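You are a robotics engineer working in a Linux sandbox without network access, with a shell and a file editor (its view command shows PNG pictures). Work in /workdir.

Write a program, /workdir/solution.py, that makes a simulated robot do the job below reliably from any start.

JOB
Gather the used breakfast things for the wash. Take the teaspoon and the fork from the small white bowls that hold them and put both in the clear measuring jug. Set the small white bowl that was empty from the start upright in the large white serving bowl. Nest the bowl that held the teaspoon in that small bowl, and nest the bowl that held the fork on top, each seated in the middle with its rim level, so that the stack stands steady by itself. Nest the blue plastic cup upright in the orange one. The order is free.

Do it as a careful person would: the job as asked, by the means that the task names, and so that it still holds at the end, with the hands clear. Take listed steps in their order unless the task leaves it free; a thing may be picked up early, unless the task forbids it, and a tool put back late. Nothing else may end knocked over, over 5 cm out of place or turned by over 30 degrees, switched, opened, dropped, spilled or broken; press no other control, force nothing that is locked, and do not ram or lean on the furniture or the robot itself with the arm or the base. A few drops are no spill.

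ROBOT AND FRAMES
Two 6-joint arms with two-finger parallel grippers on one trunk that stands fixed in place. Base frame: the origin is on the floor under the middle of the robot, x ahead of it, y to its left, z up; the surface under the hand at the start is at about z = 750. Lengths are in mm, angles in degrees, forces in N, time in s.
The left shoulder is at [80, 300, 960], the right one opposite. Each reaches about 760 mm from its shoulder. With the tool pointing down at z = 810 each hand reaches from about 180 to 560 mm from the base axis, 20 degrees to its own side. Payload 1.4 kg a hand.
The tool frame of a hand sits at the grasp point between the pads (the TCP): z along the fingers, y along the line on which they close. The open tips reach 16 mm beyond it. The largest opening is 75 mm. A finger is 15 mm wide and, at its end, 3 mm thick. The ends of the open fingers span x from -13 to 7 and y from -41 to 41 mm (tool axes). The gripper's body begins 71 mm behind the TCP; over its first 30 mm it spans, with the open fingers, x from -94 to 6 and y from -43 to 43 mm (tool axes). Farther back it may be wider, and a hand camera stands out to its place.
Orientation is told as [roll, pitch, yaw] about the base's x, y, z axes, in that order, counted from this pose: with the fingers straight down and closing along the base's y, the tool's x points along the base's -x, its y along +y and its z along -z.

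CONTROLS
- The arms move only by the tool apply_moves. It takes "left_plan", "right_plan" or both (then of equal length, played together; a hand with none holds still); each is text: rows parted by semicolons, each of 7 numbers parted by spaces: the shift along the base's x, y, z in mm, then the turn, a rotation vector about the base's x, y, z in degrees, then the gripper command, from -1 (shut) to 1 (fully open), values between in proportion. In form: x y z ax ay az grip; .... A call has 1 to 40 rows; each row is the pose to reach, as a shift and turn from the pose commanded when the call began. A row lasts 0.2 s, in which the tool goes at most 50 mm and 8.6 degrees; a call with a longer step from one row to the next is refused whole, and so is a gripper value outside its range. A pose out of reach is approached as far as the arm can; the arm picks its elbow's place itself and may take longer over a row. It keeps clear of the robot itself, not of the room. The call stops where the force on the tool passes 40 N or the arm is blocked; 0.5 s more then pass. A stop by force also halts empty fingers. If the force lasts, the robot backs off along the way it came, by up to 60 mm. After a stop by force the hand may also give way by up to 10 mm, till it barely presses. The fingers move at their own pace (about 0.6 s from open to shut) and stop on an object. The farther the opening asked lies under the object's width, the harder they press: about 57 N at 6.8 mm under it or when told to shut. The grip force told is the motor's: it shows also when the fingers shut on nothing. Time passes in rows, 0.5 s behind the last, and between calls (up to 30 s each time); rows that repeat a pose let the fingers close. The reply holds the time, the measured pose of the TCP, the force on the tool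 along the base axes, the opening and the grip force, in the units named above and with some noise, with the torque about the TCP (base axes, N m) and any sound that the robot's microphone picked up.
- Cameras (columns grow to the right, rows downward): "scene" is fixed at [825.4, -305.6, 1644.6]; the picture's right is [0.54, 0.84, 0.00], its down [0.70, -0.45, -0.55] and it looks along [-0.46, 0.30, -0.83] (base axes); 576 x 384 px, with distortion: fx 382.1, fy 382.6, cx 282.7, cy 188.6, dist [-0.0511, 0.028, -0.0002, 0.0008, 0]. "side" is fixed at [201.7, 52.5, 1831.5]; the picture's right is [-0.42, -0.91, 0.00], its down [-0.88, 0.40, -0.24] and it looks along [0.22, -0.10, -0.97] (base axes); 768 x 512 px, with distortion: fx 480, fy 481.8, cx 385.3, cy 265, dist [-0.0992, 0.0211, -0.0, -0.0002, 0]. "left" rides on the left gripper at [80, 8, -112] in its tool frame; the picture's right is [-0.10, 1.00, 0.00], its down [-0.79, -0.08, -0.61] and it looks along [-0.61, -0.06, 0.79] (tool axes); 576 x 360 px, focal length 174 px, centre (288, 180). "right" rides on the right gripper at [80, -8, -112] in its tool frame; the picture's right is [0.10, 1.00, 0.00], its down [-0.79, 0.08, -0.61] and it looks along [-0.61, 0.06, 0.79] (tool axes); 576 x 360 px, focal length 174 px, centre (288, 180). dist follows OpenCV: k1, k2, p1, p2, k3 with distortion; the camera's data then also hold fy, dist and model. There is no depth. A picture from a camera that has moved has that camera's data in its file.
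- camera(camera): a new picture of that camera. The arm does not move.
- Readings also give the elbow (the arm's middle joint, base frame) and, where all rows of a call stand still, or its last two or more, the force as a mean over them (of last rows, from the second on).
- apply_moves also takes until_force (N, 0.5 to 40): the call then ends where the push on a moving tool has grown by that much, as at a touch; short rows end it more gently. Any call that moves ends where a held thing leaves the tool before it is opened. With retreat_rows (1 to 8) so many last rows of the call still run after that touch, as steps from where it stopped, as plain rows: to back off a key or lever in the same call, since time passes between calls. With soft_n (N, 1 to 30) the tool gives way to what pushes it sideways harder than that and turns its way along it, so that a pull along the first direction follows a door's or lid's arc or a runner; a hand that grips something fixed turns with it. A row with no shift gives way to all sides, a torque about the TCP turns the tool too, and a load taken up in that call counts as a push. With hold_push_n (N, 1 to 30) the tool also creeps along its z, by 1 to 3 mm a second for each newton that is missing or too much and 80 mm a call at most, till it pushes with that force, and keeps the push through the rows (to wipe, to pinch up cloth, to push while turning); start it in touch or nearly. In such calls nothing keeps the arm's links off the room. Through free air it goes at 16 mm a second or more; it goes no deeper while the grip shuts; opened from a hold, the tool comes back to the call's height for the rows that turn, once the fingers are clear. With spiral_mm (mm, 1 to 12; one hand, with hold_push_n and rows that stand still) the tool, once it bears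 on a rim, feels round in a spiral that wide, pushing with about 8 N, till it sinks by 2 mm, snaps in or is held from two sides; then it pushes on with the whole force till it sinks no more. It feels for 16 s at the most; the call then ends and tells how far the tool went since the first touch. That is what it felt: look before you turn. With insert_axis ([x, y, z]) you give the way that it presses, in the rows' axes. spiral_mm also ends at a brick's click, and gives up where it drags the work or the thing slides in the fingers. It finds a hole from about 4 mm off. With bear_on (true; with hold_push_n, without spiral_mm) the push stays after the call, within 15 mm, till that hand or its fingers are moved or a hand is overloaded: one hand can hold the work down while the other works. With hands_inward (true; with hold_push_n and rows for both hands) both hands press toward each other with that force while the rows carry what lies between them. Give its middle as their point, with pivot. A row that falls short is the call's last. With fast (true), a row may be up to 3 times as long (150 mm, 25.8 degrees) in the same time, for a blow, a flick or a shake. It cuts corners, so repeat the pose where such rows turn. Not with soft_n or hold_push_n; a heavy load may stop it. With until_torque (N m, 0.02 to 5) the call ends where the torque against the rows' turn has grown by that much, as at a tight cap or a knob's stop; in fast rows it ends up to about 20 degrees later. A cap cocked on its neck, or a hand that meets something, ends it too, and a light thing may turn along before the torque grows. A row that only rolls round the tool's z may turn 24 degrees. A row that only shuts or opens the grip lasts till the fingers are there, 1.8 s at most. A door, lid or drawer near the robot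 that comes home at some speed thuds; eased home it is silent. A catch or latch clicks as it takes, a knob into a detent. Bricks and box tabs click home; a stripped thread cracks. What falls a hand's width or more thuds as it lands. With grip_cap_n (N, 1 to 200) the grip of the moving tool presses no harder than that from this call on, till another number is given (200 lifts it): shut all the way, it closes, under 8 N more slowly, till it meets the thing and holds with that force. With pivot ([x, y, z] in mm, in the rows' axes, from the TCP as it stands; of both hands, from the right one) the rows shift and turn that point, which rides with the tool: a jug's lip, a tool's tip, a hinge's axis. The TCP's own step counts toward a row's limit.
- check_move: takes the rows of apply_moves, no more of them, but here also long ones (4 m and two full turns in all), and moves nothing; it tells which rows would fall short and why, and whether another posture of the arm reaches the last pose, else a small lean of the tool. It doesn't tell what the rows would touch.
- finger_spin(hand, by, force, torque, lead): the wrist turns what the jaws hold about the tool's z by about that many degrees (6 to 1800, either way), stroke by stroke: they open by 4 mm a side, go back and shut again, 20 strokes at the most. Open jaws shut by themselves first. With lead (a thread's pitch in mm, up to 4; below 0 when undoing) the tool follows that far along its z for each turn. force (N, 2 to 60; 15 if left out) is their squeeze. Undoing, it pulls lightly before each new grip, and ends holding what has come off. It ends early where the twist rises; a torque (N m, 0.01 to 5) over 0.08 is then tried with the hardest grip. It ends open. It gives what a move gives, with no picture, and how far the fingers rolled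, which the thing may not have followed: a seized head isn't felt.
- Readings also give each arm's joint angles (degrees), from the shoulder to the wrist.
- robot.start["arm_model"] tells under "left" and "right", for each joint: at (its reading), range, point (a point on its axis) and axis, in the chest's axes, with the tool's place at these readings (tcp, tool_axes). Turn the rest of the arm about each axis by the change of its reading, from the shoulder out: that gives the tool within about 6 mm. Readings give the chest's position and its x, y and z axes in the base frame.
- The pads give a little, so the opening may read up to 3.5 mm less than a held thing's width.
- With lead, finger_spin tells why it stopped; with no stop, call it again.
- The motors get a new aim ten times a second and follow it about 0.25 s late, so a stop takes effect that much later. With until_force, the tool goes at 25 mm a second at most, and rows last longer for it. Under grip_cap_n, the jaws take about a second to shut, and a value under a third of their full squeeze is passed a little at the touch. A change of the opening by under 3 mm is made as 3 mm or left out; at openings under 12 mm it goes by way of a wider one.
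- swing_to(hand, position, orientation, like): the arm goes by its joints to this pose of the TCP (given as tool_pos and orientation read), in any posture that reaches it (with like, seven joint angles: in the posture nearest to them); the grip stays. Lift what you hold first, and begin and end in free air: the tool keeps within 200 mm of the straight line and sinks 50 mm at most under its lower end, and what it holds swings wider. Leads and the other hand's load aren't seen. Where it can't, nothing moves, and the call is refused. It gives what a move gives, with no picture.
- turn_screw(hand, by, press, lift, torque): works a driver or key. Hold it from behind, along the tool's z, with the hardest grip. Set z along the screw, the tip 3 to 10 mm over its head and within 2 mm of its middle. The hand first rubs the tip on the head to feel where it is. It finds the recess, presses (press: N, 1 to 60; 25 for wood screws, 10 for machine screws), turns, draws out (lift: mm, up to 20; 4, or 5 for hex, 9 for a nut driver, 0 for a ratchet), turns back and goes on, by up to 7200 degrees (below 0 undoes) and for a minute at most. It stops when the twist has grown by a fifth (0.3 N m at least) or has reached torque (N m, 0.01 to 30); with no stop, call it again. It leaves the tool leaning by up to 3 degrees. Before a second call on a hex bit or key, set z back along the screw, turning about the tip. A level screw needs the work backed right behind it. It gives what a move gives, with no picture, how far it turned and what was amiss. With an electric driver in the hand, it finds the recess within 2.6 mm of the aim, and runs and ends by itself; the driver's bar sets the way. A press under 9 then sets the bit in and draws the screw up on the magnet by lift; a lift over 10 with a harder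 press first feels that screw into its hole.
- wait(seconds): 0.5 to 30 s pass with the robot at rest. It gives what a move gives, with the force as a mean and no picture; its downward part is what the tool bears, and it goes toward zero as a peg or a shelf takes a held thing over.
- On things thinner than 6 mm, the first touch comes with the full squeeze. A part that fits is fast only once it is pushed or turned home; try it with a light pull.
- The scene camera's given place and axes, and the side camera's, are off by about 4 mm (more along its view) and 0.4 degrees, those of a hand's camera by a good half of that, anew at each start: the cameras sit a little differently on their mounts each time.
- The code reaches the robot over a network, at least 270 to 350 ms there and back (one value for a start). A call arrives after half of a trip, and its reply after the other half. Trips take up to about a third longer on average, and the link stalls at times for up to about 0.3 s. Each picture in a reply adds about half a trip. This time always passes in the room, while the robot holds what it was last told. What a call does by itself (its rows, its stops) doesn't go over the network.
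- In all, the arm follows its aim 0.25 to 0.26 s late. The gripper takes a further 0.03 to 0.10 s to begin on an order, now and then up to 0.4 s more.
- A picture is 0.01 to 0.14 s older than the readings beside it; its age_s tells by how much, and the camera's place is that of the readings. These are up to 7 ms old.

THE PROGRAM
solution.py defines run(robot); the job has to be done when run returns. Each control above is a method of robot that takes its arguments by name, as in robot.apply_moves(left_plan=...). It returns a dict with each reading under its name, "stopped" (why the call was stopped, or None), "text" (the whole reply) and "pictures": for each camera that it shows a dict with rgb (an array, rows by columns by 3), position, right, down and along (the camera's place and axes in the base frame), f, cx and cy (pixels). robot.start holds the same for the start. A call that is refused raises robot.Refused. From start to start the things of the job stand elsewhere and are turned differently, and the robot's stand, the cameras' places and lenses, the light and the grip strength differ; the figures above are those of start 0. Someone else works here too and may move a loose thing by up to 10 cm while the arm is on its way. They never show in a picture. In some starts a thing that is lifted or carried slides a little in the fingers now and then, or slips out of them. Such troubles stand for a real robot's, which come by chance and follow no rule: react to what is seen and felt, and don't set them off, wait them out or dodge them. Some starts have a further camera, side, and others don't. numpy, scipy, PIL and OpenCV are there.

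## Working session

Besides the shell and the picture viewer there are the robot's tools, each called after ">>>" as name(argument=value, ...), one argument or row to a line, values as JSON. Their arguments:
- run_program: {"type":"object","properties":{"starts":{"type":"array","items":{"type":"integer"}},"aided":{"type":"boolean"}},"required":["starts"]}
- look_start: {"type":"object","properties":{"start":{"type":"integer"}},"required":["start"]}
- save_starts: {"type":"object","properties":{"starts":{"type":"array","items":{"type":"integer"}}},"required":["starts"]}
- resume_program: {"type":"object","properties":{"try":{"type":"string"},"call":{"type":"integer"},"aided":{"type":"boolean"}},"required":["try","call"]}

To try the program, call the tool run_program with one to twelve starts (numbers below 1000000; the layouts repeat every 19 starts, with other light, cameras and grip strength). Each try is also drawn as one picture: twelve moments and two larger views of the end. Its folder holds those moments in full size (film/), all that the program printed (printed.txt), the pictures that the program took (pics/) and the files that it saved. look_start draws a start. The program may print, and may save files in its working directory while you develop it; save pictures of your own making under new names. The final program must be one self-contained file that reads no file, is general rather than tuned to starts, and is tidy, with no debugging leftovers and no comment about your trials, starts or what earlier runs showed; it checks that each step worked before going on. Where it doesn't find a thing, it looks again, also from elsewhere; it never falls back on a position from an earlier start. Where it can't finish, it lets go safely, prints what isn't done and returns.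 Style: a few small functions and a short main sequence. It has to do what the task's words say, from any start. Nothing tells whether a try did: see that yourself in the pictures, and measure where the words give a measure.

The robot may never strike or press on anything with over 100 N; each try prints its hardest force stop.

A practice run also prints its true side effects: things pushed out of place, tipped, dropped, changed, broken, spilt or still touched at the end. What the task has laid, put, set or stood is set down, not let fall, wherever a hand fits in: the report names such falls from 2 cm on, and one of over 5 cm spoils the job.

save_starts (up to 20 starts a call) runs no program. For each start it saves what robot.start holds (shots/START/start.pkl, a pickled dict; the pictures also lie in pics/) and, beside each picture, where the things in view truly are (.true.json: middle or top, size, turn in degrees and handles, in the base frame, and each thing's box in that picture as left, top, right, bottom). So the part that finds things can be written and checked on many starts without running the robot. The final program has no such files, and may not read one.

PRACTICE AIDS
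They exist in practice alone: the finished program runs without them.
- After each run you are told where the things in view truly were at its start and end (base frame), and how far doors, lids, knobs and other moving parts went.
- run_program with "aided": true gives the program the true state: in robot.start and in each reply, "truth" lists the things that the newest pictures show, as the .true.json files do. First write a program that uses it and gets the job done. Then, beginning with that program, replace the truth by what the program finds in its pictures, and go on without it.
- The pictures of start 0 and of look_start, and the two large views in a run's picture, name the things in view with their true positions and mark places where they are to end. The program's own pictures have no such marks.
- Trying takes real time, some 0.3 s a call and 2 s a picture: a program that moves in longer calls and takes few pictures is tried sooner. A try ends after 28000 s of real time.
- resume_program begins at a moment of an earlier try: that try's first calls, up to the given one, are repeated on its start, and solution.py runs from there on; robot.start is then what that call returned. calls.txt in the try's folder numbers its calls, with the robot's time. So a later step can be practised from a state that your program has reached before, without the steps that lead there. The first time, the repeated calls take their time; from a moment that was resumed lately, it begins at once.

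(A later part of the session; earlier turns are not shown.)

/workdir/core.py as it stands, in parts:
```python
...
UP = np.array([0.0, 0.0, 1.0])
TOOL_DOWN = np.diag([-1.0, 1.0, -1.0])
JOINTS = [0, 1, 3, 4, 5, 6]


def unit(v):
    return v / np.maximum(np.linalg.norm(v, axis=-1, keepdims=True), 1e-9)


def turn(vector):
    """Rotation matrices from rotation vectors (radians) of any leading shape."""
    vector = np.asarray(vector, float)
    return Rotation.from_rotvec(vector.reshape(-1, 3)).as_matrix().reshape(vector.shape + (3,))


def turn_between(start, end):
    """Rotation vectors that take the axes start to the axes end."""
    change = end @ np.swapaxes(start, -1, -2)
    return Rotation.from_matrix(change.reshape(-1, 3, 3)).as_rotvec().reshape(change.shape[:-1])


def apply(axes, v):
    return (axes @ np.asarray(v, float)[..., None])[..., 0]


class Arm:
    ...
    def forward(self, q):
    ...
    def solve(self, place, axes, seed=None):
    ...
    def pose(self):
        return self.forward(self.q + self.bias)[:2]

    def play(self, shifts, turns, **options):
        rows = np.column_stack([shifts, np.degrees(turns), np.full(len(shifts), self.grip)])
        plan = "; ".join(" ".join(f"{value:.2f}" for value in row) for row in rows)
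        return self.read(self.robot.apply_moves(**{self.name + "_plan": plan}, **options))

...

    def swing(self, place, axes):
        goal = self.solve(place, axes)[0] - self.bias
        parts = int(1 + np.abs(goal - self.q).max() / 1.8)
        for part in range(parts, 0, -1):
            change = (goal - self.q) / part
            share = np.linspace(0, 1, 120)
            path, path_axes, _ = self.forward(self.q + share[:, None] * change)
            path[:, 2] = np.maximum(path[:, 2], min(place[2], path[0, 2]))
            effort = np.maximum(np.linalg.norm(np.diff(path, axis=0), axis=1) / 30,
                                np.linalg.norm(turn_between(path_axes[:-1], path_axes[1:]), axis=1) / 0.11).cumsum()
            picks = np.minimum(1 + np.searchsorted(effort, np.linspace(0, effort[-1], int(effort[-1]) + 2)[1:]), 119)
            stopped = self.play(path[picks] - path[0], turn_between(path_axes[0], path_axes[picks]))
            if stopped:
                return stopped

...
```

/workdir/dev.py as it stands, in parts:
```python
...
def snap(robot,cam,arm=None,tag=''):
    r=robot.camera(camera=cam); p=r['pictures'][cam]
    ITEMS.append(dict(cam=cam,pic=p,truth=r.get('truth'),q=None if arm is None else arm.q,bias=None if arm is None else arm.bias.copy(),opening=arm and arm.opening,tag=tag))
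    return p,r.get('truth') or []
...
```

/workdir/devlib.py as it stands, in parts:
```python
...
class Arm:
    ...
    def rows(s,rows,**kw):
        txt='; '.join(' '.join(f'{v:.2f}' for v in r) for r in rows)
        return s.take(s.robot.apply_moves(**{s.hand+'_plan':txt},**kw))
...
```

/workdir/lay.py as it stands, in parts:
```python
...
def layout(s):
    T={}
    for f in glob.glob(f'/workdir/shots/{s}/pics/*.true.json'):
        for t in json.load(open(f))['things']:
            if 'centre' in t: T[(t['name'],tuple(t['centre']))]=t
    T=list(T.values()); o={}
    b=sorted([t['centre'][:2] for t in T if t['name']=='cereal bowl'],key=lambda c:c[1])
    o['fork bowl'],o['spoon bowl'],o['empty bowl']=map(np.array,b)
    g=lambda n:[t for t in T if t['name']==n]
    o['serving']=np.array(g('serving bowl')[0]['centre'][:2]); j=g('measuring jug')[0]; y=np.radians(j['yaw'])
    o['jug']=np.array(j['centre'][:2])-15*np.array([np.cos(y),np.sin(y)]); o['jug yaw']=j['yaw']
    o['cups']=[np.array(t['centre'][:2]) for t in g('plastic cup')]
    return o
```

View /workdir/viz/a.png

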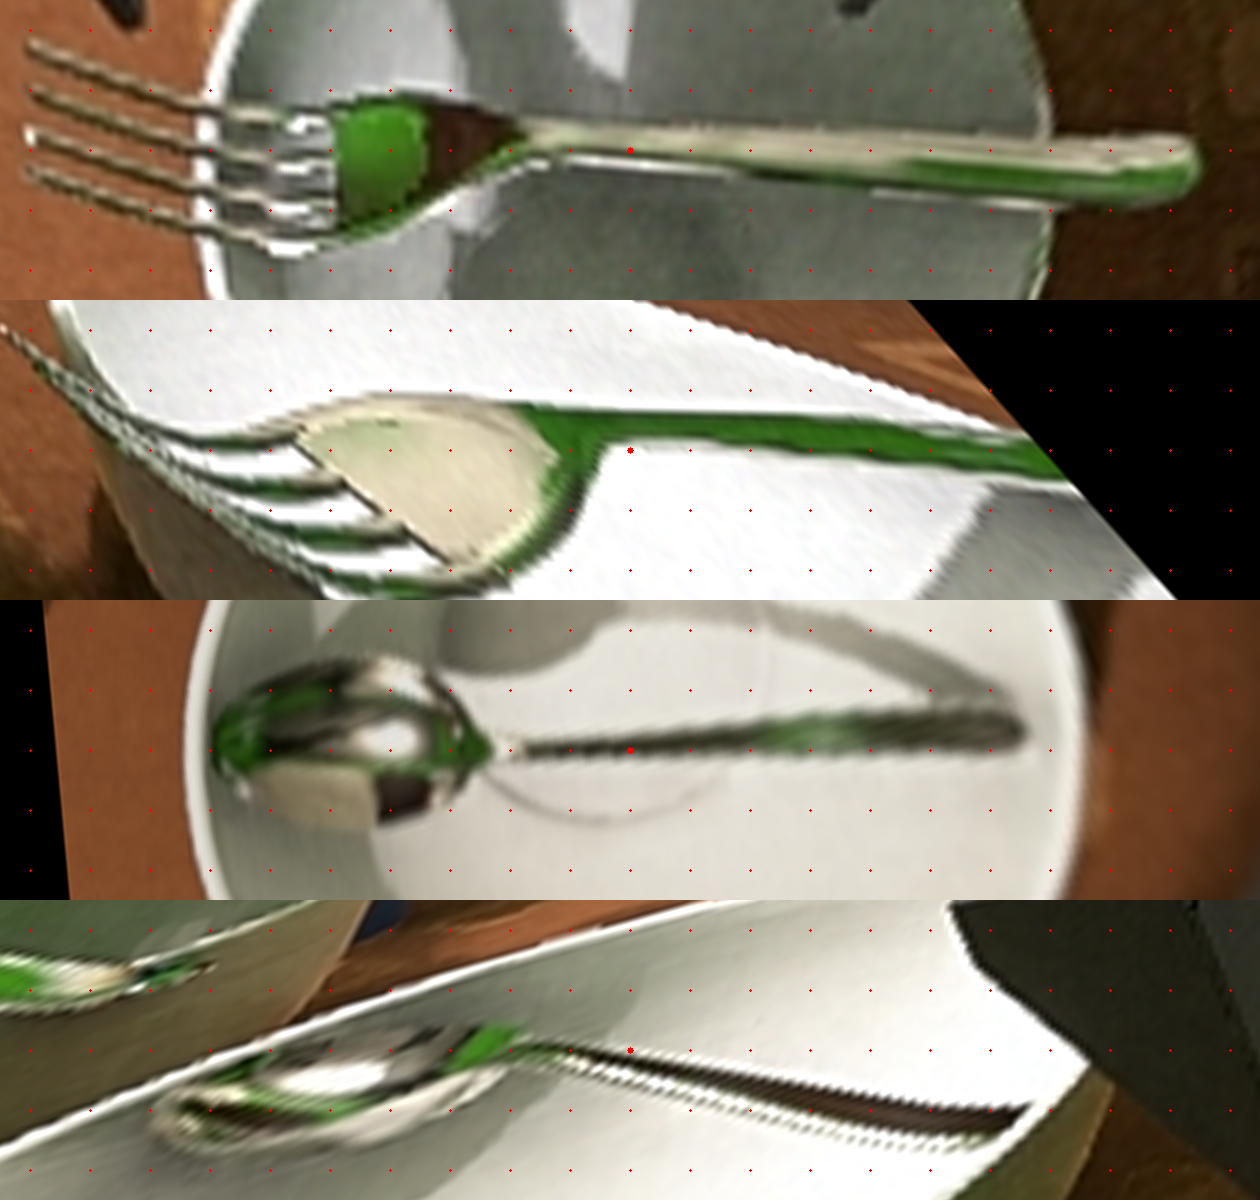

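```bash
cd /workdir
python3 - <<'EOF'
core=open('core.py').read()
head=core[:core.index('    def swing(')]
prog=head+'''    def follow(self, path, path_axes):
        """Plays a densely sampled path that begins at the present pose."""
        effort = np.r_[0, np.maximum(np.linalg.norm(np.diff(path, axis=0), axis=1) / 26,
                                     np.linalg.norm(turn_between(path_axes[:-1], path_axes[1:]), axis=1) / 0.09).cumsum()]
        marks = np.unique(np.searchsorted(effort, np.linspace(0, effort[-1], int(effort[-1]) + 2)))
        for first in range(0, len(marks) - 1, 24):
            start, rest = marks[first], marks[first + 1:first + 25]
            stopped = self.play(path[rest] - path[start], turn_between(path_axes[start], path_axes[rest]))
            if stopped:
                return stopped

    def jaws(self, opening, **options):
        self.grip = opening / 37.5 - 1
        return self.play(np.zeros((2, 3)), np.zeros((2, 3)), **options)


class View:
    def __init__(self, picture):
        self.given = (np.array(picture["position"], float),
                      Rotation.from_matrix(np.array([picture[k] for k in ("right", "down", "along")]).T).as_matrix())
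        self.place, self.axes = self.given
        self.focal = np.array([picture["f"], picture.get("fy", picture["f"])])
        self.centre = np.array([picture["cx"], picture["cy"]]) - 0.5
        self.dist = np.array(picture.get("dist", np.zeros(5)))
        self.rgb = cv2.GaussianBlur(np.asarray(picture["rgb"], np.float32), (0, 0), 0.7)
        self.clear = np.zeros(self.rgb.shape[:2], np.float32)
        self.clear[2:-2, 2:-2] = 1

    def project(self, points):
        x, y, z = np.moveaxis((points - self.place) @ self.axes, -1, 0)
        x, y = (np.clip(v / np.maximum(z, 1), -3, 3) for v in (x, y))
        k1, k2, p1, p2, k3 = self.dist
        r2 = x * x + y * y
        gain = 1 + r2 * (k1 + r2 * (k2 + r2 * k3))
        bent = [x * gain + 2 * p1 * x * y + p2 * (r2 + 2 * x * x), y * gain + 2 * p2 * x * y + p1 * (r2 + 2 * y * y)]
        return np.stack(bent, -1) * self.focal + self.centre

    def hide(self, points):
        cv2.fillConvexPoly(self.clear, cv2.convexHull(np.int32(self.project(points))), 0)


def sample(image, pixels):
    flat = np.float32(pixels).reshape(-1, pixels.shape[-2], 2)
    return cv2.remap(image, flat, None, cv2.INTER_LINEAR).reshape(pixels.shape[:-1] + image.shape[2:])


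def spokes(count):
    angle = np.linspace(0, 2 * np.pi, count, endpoint=False)
    return np.stack([np.cos(angle), np.sin(angle), 0 * angle], 1)


class Vessel:
    def __init__(self, name, colour, radius, lip, height, base):
        self.name, self.colour = name, colour
        self.radius, self.lip, self.height, self.base = radius, lip, height, base
        self.centre = np.array([0.0, 0.0, TABLE + height])
        self.axes = np.eye(3)
        self.inside = None
        self.holder = None

    def rim(self, count=120):
        return self.centre + self.radius * spokes(count) @ self.axes.T

    def wall(self, depth):
        share = np.clip(depth / self.height, 0, 1)
        return self.radius - (self.radius - self.base) * (0.35 * share + 0.65 * share ** 2.5 if self.colour == "white" else share)

    def surface(self):
        return np.concatenate([self.centre + ((self.wall(d) + 2) * spokes(24) - d * UP) @ self.axes.T for d in np.linspace(0, self.height, 5)])

    def distance(self, points):
        depth = self.centre[2] - points[..., 2]
        return np.maximum(-depth, np.abs(np.linalg.norm(points[..., :2] - self.centre[:2], axis=-1) - self.wall(depth)) - 2)


def edges(view, vessel, reach):
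    points = vessel.rim()
    out = unit(points - vessel.centre)
    pixel = view.project(points)
    slope = np.stack([view.project(points + d) - pixel for d in np.eye(3) * 0.1], 1) * 10
    normal = unit(np.einsum("ni,nij->nj", np.cross(vessel.axes[:, 2], out), slope) @ [[0, 1], [-1, 0]])
    gain = apply(slope, normal)
    sense = np.where((gain * out).sum(1) < 0, -1, 1)[:, None]
    gain, normal = gain * sense, normal * sense
    steps = np.arange(-reach - 0.5, reach + 0.6, 0.5)
    probe = pixel[:, None] + (steps + vessel.lip * np.linalg.norm(gain, axis=1)[:, None])[..., None] * normal[:, None]
    change = np.gradient(sample(view.rgb, probe), axis=1)
    strength = (-change[..., 2] if vessel.colour == "white" else np.linalg.norm(change, axis=2) / 1.5) * (sample(view.clear, probe) > 0.99)
    best = (np.minimum(strength, 6 + strength / 10) * (1 - 0.4 * (steps / reach) ** 2))[:, 1:-1].argmax(1) + 1
    a, b, c = (strength[np.arange(len(best)), best + k] for k in (-1, 0, 1))
    offset = steps[best] + np.clip(0.25 * (a - c) / np.minimum(a - 2 * b + c, -1e-3), -0.5, 0.5)
    seen = sample(view.clear, pixel[None])[0] > 0.99
    found = seen & (b > 1.5)
    return points[found], gain[found], offset[found], seen.sum()


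def robust_step(rows, offsets, reach, information, pull):
    step = np.zeros(rows.shape[1])
    for _ in range(6):
        weight = 1 / (1 + ((offsets - rows @ step) / (reach / 2.5)) ** 2) ** 2 / reach ** 2
        total = rows.T @ (weight[:, None] * rows) + information
        step = np.linalg.solve(total, rows.T @ (weight * offsets) + information @ pull)
    return step, total


def fit_loose(view, vessel, reaches, shift=8, tilt=0.15):
    centre, axes, state = vessel.centre.copy(), vessel.axes, np.zeros(6)
    information = np.diag(np.repeat([shift, tilt], 3) ** -2.0)
    for reach in reaches:
        points, gain, offsets, seen = edges(view, vessel, reach)
        state += robust_step(np.hstack([gain, np.cross(points - vessel.centre, gain)]), offsets, reach, information, -state)[0]
        vessel.centre, vessel.axes = centre + state[:3], turn(state[3:]) @ axes
    return (np.abs(offsets) < 1).sum() / max(seen, 30)


def hand_parts(opening):
    """Corner points, in tool axes, of the convex parts of a hand: two fingers, the slide, the motor."""
    half = opening / 2
    fingers = [np.array([[x, side * (half + y), z] for z, xs, thick in ((16, (-4, 3), 3), (0, (-13, 7), 6), (-35, (-27, 7), 14), (-71, (-60, 7), 24))
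                         for x in xs for y in (0, thick)]) for side in (-1, 1)]
    slide = np.array([[x, y, z] for x in (-94, 7) for y in (-45, 45) for z in (-71, -101)])
    motor = np.array([[x, y, z] for x in (-76, -12) for y in (-32, 32) for z in (-101, -170)])
    return fingers + [slide, motor]


def hand_points(opening):
    lens = np.array([[x, y, z] for x in (72, 108) for y in (-24, 24) for z in (-105, -142)])
    fingers, blocks = hand_parts(opening)[:2], hand_parts(opening)[2:] + [lens]
    share = np.linspace(0, 1, 5)[:, None, None]
    points = [f[:-4] + share * (f[4:] - f[:-4]) for f in fingers]
    points += [b[0] + np.stack(np.meshgrid(*[np.linspace(0, 1, n) for n in (5, 5, 2)]), -1) * (b[-1] - b[0]) for b in blocks]
    return np.concatenate([p.reshape(-1, 3) for p in points] + [np.linspace([-10, 0, -130], [72, 0, -125], 5)])


class World:
    def __init__(self, robot):
        self.robot = robot
        self.arms = [Arm(robot, "left"), Arm(robot, "right")]
        self.fixed = [name for name in ("scene", "side") if name in robot.start["pictures"]]
        self.bowls = [Vessel(name, "white", 73.8, 1.2, 67, 33) for name in ("empty bowl", "teaspoon's bowl", "fork's bowl")]
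        self.serving = Vessel("serving bowl", "white", 123.2, 1.9, 99, 55)
        self.blue, self.orange = (Vessel(colour + " cup", colour, 36.2, 0, 99, 28) for colour in ("blue", "orange"))
        self.jug = Vessel("jug", "clear", 59, 0, 145, 49)
        self.vessels = self.bowls + [self.serving, self.blue, self.orange, self.jug]
        self.cutlery = [Utensil("teaspoon", self.bowls[1], 809, 115, 3), Utensil("fork", self.bowls[2], 823, 142, 15)]
        doubts = {name: [5, 5, 7, .008, .008, .008] for name in self.fixed}
        doubts.update({arm.name: np.radians([1, 1.5, 1.5, 2, 1.5, 3.5]) for arm in self.arms})
        doubts.update({vessel.name: [50, 50] for vessel in self.vessels})
        ends = np.cumsum([len(d) for d in doubts.values()])
        self.slot = {name: np.arange(end - len(doubts[name]), end) for name, end in zip(doubts, ends)}
        self.state = np.zeros(ends[-1])
        self.cov = np.diag(np.concatenate(list(doubts.values())) ** 2)
        self.posture = {arm.name: arm.q for arm in self.arms}

    def put(self, vessel, xy, doubt=20):
        slot = self.slot[vessel.name]
        self.state[slot] = vessel.centre[:2] = xy
        self.cov[slot], self.cov[:, slot] = 0, 0
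        self.cov[slot, slot] = doubt ** 2

    def loosen(self, name, doubt):
        self.cov[self.slot[name], self.slot[name]] += doubt ** 2

    def aim(self, view):
        """Sets the view's pose from the state; returns a point and how the state shifts and turns the view about it."""
        error, (place, axes) = self.state[self.slot[view.name]], view.given
        if view.arm is None:
            view.place, view.axes = place + error[:3], turn(error[3:]) @ axes
            return view.place, np.eye(6)
        view.arm.bias = error
        read, read_axes, _ = view.arm.forward(view.arm.q)
        true, true_axes, jacobian = view.arm.forward(view.arm.q + error)
        view.place, view.axes = true + true_axes @ read_axes.T @ (place - read), true_axes @ read_axes.T @ axes
        return true, jacobian.T / np.repeat([1, 200], 3)[:, None]

    def picture(self, name):
        view = View(self.robot.camera(camera=name)["pictures"][name])
        view.name, view.arm = name, next((arm for arm in self.arms if arm.name == name), None)
        self.aim(view)
        for arm in [view.arm] if view.arm else self.arms:
            place, axes = arm.pose()
            for part in hand_parts(arm.opening):
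                part = part + np.sign(part - part.mean(0)) * (2 if view.arm else 8)
                view.hide(place + part[part[:, 2] > -150] @ axes.T if view.arm else place + part @ axes.T)
        return view

    def correct(self, view, reaches):
        standing = [v for v in self.vessels if not v.holder and not v.inside and v.colour != "clear"]
        before, information = self.state.copy(), np.linalg.inv(self.cov)
        for reach in reaches:
            pivot, motion = self.aim(view)
            rows, offsets, view.support = [], [], {}
            for vessel in standing:
                points, gain, offset, seen = edges(view, vessel, reach)
                block = np.zeros((len(points), len(self.state)))
                block[:, self.slot[view.name]] = -np.hstack([gain, np.cross(points - pivot, gain)]) @ motion
                block[:, self.slot[vessel.name]] = gain[:, :2]
                rows.append(block), offsets.append(offset)
                view.support[vessel.name] = ((np.abs(offset) < 1).sum(), seen)
            step, total = robust_step(np.vstack(rows), np.concatenate(offsets), reach, information, before - self.state)
            self.state += step
            for vessel in standing:
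                vessel.centre[:2] = self.state[self.slot[vessel.name]]
        self.cov = np.linalg.inv(total)
        self.aim(view)

    def look(self, arm):
        moved = np.abs(arm.q - self.posture[arm.name]).max()
        self.posture[arm.name] = arm.q
        self.loosen(arm.name, np.radians(0.25 + 0.6 * min(1, moved / 0.7)))
        for vessel in self.vessels:
            self.loosen(vessel.name, 0.7)
        view = self.picture(arm.name)
        first = self.cov[self.slot[arm.name][5], self.slot[arm.name][5]] > 0.05 ** 2
        held = [v for v in self.vessels if v.holder is arm]
        clear = view.clear.copy()
        for vessel in held:
            follow_hand(vessel)
            view.hide(vessel.surface())
        self.correct(view, (22, 16, 11, 8, 5, 3, 2, 1.5) if first else (8, 5, 3, 2, 1.5))
        view.clear = clear
        for vessel in held:
            follow_hand(vessel)
            vessel.support = fit_loose(view, vessel, (10, 7, 5, 3, 2, 1.5, 1.5))
            note_hold(vessel, arm)
        return view

    def survey(self):
        for name in self.fixed:
            self.correct(self.picture(name), (6, 4, 3, 2, 1.5))

    def clearance(self, points, ignore=None):
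        gaps = [v.distance(points) for v in self.vessels if v is not ignore and not v.holder]
        from_jug = np.linalg.norm(points[..., :2] - self.jug.centre[:2], axis=-1)
        handle = np.maximum(points[..., 2] - self.jug.centre[2] + 12, np.abs(from_jug - 90) - 22)
        gaps += [np.maximum(handle, 0) + 4, points[..., 2] - TABLE - 40]
        gaps += [u.distance(points) for u in self.cutlery if u is not ignore and not u.holder]
        return np.min(gaps, axis=(0, -1))


def note_hold(thing, arm):
    place, axes = arm.pose()
    thing.holder, thing.hold = arm, (axes.T @ (thing.centre - place), axes.T @ thing.axes)


def follow_hand(thing):
    place, axes = thing.holder.pose()
    thing.centre, thing.axes = place + axes @ thing.hold[0], axes @ thing.hold[1]


class Utensil:
    """centre is the spot on the handle to be gripped; the first axis points to the head, the third off the upper face."""
    def __init__(self, name, bowl, level, length, rise):
        self.name, self.bowl, self.level = name, bowl, level
        self.tip = np.array([length, 0.0, rise])
        self.centre, self.axes, self.holder, self.inside = np.zeros(3), np.eye(3), None, None

    def surface(self):
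        return self.centre + np.linspace([115 - self.tip[0] - 24, 0, 0], self.tip, 12) @ self.axes.T

    def distance(self, points):
        ends = self.surface()[[0, -1]]
        share = np.clip((points - ends[0]) @ (ends[1] - ends[0]) / np.sum((ends[1] - ends[0]) ** 2), 0, 1)
        return np.linalg.norm(points - ends[0] - share[..., None] * (ends[1] - ends[0]), axis=-1) - 8


def grid(*values):
    return [v.ravel() for v in np.meshgrid(*values, indexing="ij")]


def about(axis, degrees):
    return turn(np.radians(degrees)[..., None] * np.asarray(axis, float))


def tool_poses(hold, centres, axes):
    """Where the tool must be for the thing that it holds so to have these poses."""
    tool_axes = axes @ hold[1].T
    return centres - apply(tool_axes, hold[0]), tool_axes


def rate(world, arm, places, axes, rise, opening, ignore, skip_tips=False):
    points = hand_points(opening)
    slack = np.minimum(arm.slack(places, axes), arm.slack(places + rise * UP, axes))
    gap = np.full(len(places), -50.0)
    near = slack > -20
    if near.any():
        gap[near] = world.clearance(places[near, None] + points @ np.swapaxes(axes[near], 1, 2), ignore)
    return np.minimum(slack, 16) + 2 * np.minimum(slack - 3, 0) + np.minimum(gap, 16) + 3 * np.minimum(gap - 4, 0)


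def travel(world, arm, place, axes):
    cargo = [t for t in world.vessels + world.cutlery if t.holder is arm]
    start, start_axes = arm.pose()
    for thing in cargo:
        follow_hand(thing)
    points = np.vstack([hand_points(arm.opening)] + [(t.surface() - start) @ start_axes for t in cargo])
    goal = arm.solve(place, axes)[0]
    share = np.linspace(0, 1, 201)[:, None]
    path_axes = arm.forward(arm.q + arm.bias + share * (goal - arm.bias - arm.q))[1]
    straight, bump = start + share * (place - start), np.minimum(1, 3.5 * np.minimum(share, 1 - share))
    detours = np.stack(grid([0, -50, -100, -160], [0], [0, 40, 80, 130]), 1)
    paths = straight + bump * detours[:, None]
    probes, probe_axes = paths[:, 12:-12:8], path_axes[12:-12:8]
    gap = world.clearance(probes[:, :, None] + points @ np.swapaxes(probe_axes, 1, 2)).min(1)
    miss = arm.solve(probes, np.broadcast_to(probe_axes, probes.shape + (3,)))[1].max(1)
    best = np.argmax(np.minimum(gap, 35) - miss - np.linalg.norm(detours, axis=1) / 25)
    trace("travel", detours[best], gap[best], miss[best])
    check(arm.follow(paths[best], path_axes))


def trace(*a):
    pass


class Trouble(Exception):
    pass


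def check(stopped):
    if stopped:
        raise Trouble(stopped)


def park(world, arm):
    side = np.sign(arm.points[0, 1])
    place = np.array([270, 370 * side, 1030.0])
    if np.linalg.norm(arm.pose()[0] - place) > 30:
        travel(world, arm, place, about(UP, 18 * side) @ about([0, 1, 0], -15) @ TOOL_DOWN)


def employ(world, arm):
    for other in world.arms:
        if other is not arm:
            park(world, other)


def close_in(world, arm, goal, way, gaps):
    """Steps in along way, taking a new look before each step. goal gives the tool's pose at the end."""
    planned = goal()[0]
    for gap in gaps:
        world.look(arm)
        place, axes = goal()
        if np.linalg.norm(place - planned) > 25:
            raise Trouble("the target has moved")
        check(arm.line(place + gap * way, axes, step=12 if gap < 30 else 25))


def rim_hold(vessel, lean, side):
    """The vessel's pose in tool axes when its rim is pinched."""
    wall, depth = (17, 17) if vessel.colour == "white" else (5, 13)
    axes = about([0, 1, 0], wall) @ about(UP, 90 * side) @ about([0, 1, 0], -lean) @ TOOL_DOWN
    pinch = np.array([vessel.wall(depth) - 0.5, 0, -depth])
    tip = np.array([0.35 * depth * np.tan(np.radians(lean)) * np.cos(np.radians(lean)), 0, 16 - 0.35 * depth * np.sin(np.radians(lean)) ** 2 / np.cos(np.radians(lean))])
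    return tip - axes.T @ pinch, axes.T


def nest(world, vessel, below, pitch):
    spins = about(UP, np.arange(0, 360, 10.0))
    rise = below.centre[2] + 22 - (below.centre[2] + pitch - vessel.height)
    lift = below.centre[2] + pitch + rise - vessel.centre[2]
    options = []
    for arm in world.arms:
        for lean, side in zip(*grid([10, 20, 30, 40, 50], [-1, 1])):
            hold = rim_hold(vessel, lean, side)
            takes = rate(world, arm, *tool_poses(hold, vessel.centre, spins), min(lift, 120), 30, vessel)
            leaves = rate(world, arm, *tool_poses(hold, below.centre + pitch * UP, spins), rise, 16, vessel if below is world.serving else below)
            twist = np.abs((np.arange(36)[:, None] - np.arange(36) + 18) % 36 - 18)
            total = takes[:, None] + leaves - 0.2 * twist - lean / 3
            take, leave = np.unravel_index(total.argmax(), total.shape)
            options.append((total.max(), arm, hold, take, leave, lean, side, takes[take], leaves[leave]))
    score, arm, hold, take, leave, *rest = max(options, key=lambda o: o[0])
    trace("plan", vessel.name, arm.name, score, take, leave, rest)
    employ(world, arm)
    goal = lambda: tool_poses(hold, vessel.centre, spins[take])
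    arm.grip = 32 / 37.5 - 1
    travel(world, arm, goal()[0] + 100 * UP, goal()[1])
    close_in(world, arm, goal, -goal()[1][:, 2], (45, 18, 0))
    world.look(arm)
    trace("at", arm.pose()[0] - goal()[0])
    check(arm.jaws(0))
    vessel.axes = spins[take]
    note_hold(vessel, arm)
    check(arm.line(arm.pose()[0] + 45 * UP, step=15))
    world.look(arm)
    check(arm.line(arm.pose()[0] + (min(lift, 120) - 35) * UP))

    def goal():
        normal = hold[1].T @ vessel.hold[1][:, 2]
        level = (vessel.hold[0], hold[1] @ turn(np.cross(UP, normal)))
        return tool_poses(level, np.r_[below.centre[:2], below.centre[2] + pitch], spins[leave])
    travel(world, arm, goal()[0] + rise * UP, goal()[1])
    close_in(world, arm, goal, UP, (rise - 15, 40, 14) if vessel.colour == "white" else (rise - 8, rise - 35, 40, 14))
    world.look(arm)
    arm.line(goal()[0] - 14 * UP, goal()[1], step=4, until_force=5)
    world.look(arm)
    trace("down", arm.pose()[0] - goal()[0])
    arm.jaws(15)
    vessel.holder, vessel.inside = None, below
    place, axes = arm.pose()
    arm.line(place - 30 * axes[:, 2], step=12)
    arm.line(arm.pose()[0] + 60 * UP)
    view = world.look(arm)
    trace("end", fit_loose(view, vessel, (6, 4, 3, 2, 1.5)), vessel.centre - below.centre, np.degrees(vessel.axes[:2, 2]))


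def utensil_hold(angle):
    axes = about([0, 1, 0], angle - 90) @ about(UP, 180) @ TOOL_DOWN
    return np.array([0, 0, 9.0]), axes.T


def stow(world, utensil):
    jug = world.jug
    rolls = np.arange(-40, 41, 10.0)
    options = []
    for arm in world.arms:
        heading = np.degrees(np.arctan2(*(jug.centre - arm.points[0])[1::-1]))
        swing, lean, spin = grid([-40, -20, 0, 20, 40], np.arange(5, 31, 5.0), [-20, 0, 20])
        axes = about(UP, heading + swing) @ about([0, 1, 0], 90 + lean) @ about([1, 0, 0], 180 + spin)
        tips = -unit(np.cross(np.cross(UP, -axes[:, :, 0]), UP)) * np.minimum(34, 10 + lean)[:, None] + (8 - jug.height) * UP
        offsets = tips - axes @ utensil.tip
        for angle in (65, 70, 75, 80, 85, 90):
            hold = utensil_hold(angle)
            takes = rate(world, arm, *tool_poses(hold, utensil.centre, utensil.axes @ about([1, 0, 0], rolls)), 50, 22, utensil) - (rolls / 10) ** 2
            leaves = rate(world, arm, *tool_poses(hold, jug.centre + offsets, axes), jug.height + 10, 18, utensil) + lean / 4 - np.abs(spin) / 10 - np.abs(swing) / 20
            k = leaves.argmax()
            options.append((takes.max() + leaves.max(), arm, hold, rolls[takes.argmax()], offsets[k], axes[k], tips[k], angle, swing[k], lean[k], spin[k], takes.max(), leaves.max()))
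    score, arm, hold, roll, offset, stand, tip, *rest = max(options, key=lambda o: o[0])
    trace("plan", utensil.name, arm.name, score, roll, rest)
    employ(world, arm)
    goal = lambda: tool_poses(hold, utensil.centre, utensil.axes @ about([1, 0, 0], roll))
    arm.grip = 24 / 37.5 - 1
    travel(world, arm, goal()[0] + 75 * UP, goal()[1])
    close_in(world, arm, goal, -goal()[1][:, 2], (45, 18, 0))
    world.look(arm)
    trace("at", arm.pose()[0] - goal()[0])
    check(arm.jaws(0))
    utensil.holder, utensil.hold = arm, hold
    check(arm.line(arm.pose()[0] + 70 * UP, step=15))
    world.look(arm)
    goal = lambda: tool_poses(hold, jug.centre + offset, stand)
    way = np.r_[-0.6 * tip[:2], jug.height + 15] / (jug.height + 15)
    travel(world, arm, goal()[0] + (jug.height + 15) * way, goal()[1])
    close_in(world, arm, goal, way, (jug.height - 10, 70, 18))
    arm.line(goal()[0] - 8 * UP, goal()[1], step=4, until_force=4)
    world.look(arm)
    trace("down", arm.pose()[0] - goal()[0])
    arm.jaws(22)
    utensil.holder, utensil.inside = None, jug
    utensil.centre, utensil.axes = jug.centre + offset, stand
    place, axes = arm.pose()
    arm.line(place - 25 * axes[:, 2] + 15 * UP, step=12)
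    arm.line(arm.pose()[0] - 30 * axes[:, 2] + 60 * UP)
    world.look(arm)


def run(robot):
    world = World(robot)
    for arm in world.arms:
        arm.line(arm.pose()[0] + 110 * UP, about([0, 1, 0], -20) @ TOOL_DOWN)
    world.survey()
    for arm in world.arms:
        world.look(arm)
    for utensil in world.cutlery:
        stow(world, utensil)
    nest(world, world.blue, world.orange, 22)
    for bowl, below, pitch in zip(world.bowls, [world.serving] + world.bowls, (-24, 26, 26)):
        nest(world, bowl, below, pitch)
    for arm in world.arms:
        park(world, arm)
    world.survey()
'''
prog=prog.replace("JOINTS = [0, 1, 3, 4, 5, 6]","JOINTS = [0, 1, 3, 4, 5, 6]\nTABLE = 750.0")
open('prog.py','w').write(prog)
EOF
cat > wrap.py <<'EOF'
# dev wrapper: logging and oracle hooks around prog.py
import pickle, traceback, sys, time
import numpy as np
import prog as P
np.set_printoptions(precision=1,suppress=True,linewidth=250,legacy='1.25')
OUT=open('dbg.txt','w',buffering=1); ITEMS=[]; G=dict(calls=0,truth=[],last={})
def fmt(a): return f'{a:.1f}' if isinstance(a,float) else '['+' '.join(fmt(x) for x in a)+']' if isinstance(a,(list,tuple)) else str(a)
def say(*a): print(G['calls'],*[fmt(x) for x in a],file=OUT)
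P.trace=say
NAMES=('teaspoon','fork','cereal bowl','serving bowl','plastic cup','measuring jug')
class Spy:
    def __init__(s,robot): s.r=robot; s.start=robot.start; s.Refused=robot.Refused
    def __getattr__(s,n):
        def f(**k):
            r=getattr(s.r,n)(**k); G['calls']+=1
            if r.get('stopped'): say('STOP',r['stopped'][:150])
            for line in r['text'].split('\n'):
                if 'sound' in line or 'heard' in line or 'short' in line: say('TEXT',line[:200])
            if n=='camera':
                G['pic']=r['pictures'][k['camera']]; G['truth']=[t for t in r.get('truth') or [] if 'centre' in t and t['name'] in NAMES]
                ch=[t for t in G['truth'] if (t['name'],tuple(t['centre']),t['tilt']) not in G['last']]
                for t in ch: G['last'][(t['name'],tuple(t['centre']),t['tilt'])]=1
                if ch and len(ITEMS)>1: say('      T',*[f"{t['name'][:5]}{[int(x) for x in t['centre']]} y{t['yaw']:.0f} t{t['tilt']} z{int(t['foot_top_z'][0])}".replace(', ',',') for t in ch])
            return r
        return f
def near(name,xy):
    c=[t for t in G['truth'] if t['name']==name]
    return min(c,key=lambda t:np.linalg.norm(np.array(t['centre'][:2])-xy)) if c else None
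def jug_xy(t): y=np.radians(t['yaw']); return np.array(t['centre'][:2])-15*np.array([np.cos(y),np.sin(y)])
def oracle_init(w,robot):
    T=G['truth']=[t for t in robot.start['truth'] if 'centre' in t]
    b=sorted([t['centre'][:2] for t in T if t['name']=='cereal bowl'],key=lambda c:-c[1])
    for v,c in zip(w.bowls,b): w.put(v,c,1)
    w.put(w.serving,near('serving bowl',0)['centre'][:2],1); w.put(w.jug,jug_xy(near('measuring jug',0)),1)
    v=P.View(robot.start['pictures']['scene']); cups=[t['centre'] for t in T if t['name']=='plastic cup']
    cups.sort(key=lambda c:-(P.sample(v.rgb,v.project(np.array([[c]],float)))[0,0]@[-1,0,1]))
    w.put(w.blue,cups[0][:2],1); w.put(w.orange,cups[1][:2],1); oracle_cutlery(w)
def oracle_cutlery(w):
    for u in w.cutlery:
        t=near(u.name,0)
        if t and not u.holder and not u.inside:
            u.axes=P.about(P.UP,t['yaw']); u.centre=np.r_[(np.array(t['centre'])-(44 if u.name=='teaspoon' else 45)*u.axes[:,0])[:2],u.level]
def oracle_update(w):
    oracle_cutlery(w)
    for v in w.vessels:
        if v.holder or v.inside: continue
        n={'white':'cereal bowl' if v.radius<100 else 'serving bowl','clear':'measuring jug'}.get(v.colour,'plastic cup')
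        t=near(n,v.centre[:2])
        if t is None: continue
        xy=jug_xy(t) if v is w.jug else np.array(t['centre'][:2]); d=np.linalg.norm(xy-v.centre[:2])
        if 6<d<110 and min(np.linalg.norm(xy-o.centre[:2]) for o in w.vessels if o is not v)>30: say('ORACLE moved',v.name,xy-v.centre[:2]); w.put(v,xy,1)
def run(robot,oracle=True,main=None):
    spy=Spy(robot); init=P.World.__init__; pic=P.World.picture; look=P.World.look
    def init2(w,r):
        init(w,r); G['world']=w
        if oracle: oracle_init(w,r)
    def pic2(w,name):
        v=pic(w,name)
        ITEMS.append(dict(cam=name,pic=G['pic'],truth=G['truth'],call=G['calls'],arms={a.name:(a.q,a.bias.copy(),a.opening) for a in w.arms},view=v,
            things={t.name:(t.centre.copy(),t.axes.copy(),t.holder and t.holder.name,t.inside and t.inside.name) for t in w.vessels+w.cutlery}))
        if oracle: oracle_update(w)
        return v
    def look2(w,arm,*a,**k):
        p0=arm.pose()[0]; v=look(w,arm,*a,**k)
        held=[f'{t.name} sup {t.support:.2f} c {t.centre} tilt {np.degrees(t.axes[:2,2])}' for t in w.vessels if t.holder is arm]
        say('   look',arm.name[0],arm.pose()[0],'d',arm.pose()[0]-p0,'open',arm.opening,'n',sum(s[0] for s in v.support.values()),*held)
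        ITEMS[-1]['after']={t.name:(t.centre.copy(),t.axes.copy()) for t in w.vessels+w.cutlery}
        return v
    P.World.__init__=init2; P.World.picture=pic2; P.World.look=look2
    try: (main or P.run)(spy)
    except Exception: say(traceback.format_exc()); print('EXCEPTION',traceback.format_exc()[-300:])
    for it in ITEMS: v=it.pop('view'); it['pose']=(v.place,v.axes)
    pickle.dump(dict(start=robot.start,items=ITEMS),open('log.pkl','wb'))
EOF
cat > solution.py <<'EOF'
import sys; sys.path.insert(0,'/workdir')
import wrap
def run(robot): wrap.run(robot)
EOF
python3 - <<'EOF'
import prog as P, numpy as np
np.set_printoptions(precision=2,suppress=True)
v=P.Vessel("b", "white", 73.8, 1.2, 67, 33); print([round(float(v.wall(d)),1) for d in (0,8,18,28,38,48,58)])
for side in (-1,1):
    h=P.rim_hold(v,30,side); print(*P.tool_poses(h,np.zeros(3),np.eye(3)))
h=P.utensil_hold(70); print(*P.tool_poses(h,np.zeros(3),np.eye(3)))
A=P.about([0,1,0],110.)@P.about([1,0,0],180.); print(A,*P.tool_poses(h,np.zeros(3),A))
EOF
```

```text
[73.8, 72.0, 69.0, 64.8, 59.3, 52.0, 42.9]
[72.87  4.56 -3.75] [[-0.15  0.96 -0.25]
 [ 0.87  0.   -0.5 ]
 [-0.48 -0.29 -0.83]]
[72.87 -4.56 -3.75] [[-0.15 -0.96 -0.25]
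 [-0.87  0.    0.5 ]
 [-0.48  0.29 -0.83]]
[-3.08  0.    8.46] [[ 0.94 -0.    0.34]
 [-0.   -1.    0.  ]
 [ 0.34 -0.   -0.94]]
[[-0.34  0.   -0.94]
 [ 0.   -1.   -0.  ]
 [-0.94 -0.    0.34]] [-6.89 -0.    5.79] [[-0.64 -0.    0.77]
 [ 0.    1.    0.  ]
 [-0.77  0.   -0.64]]
```

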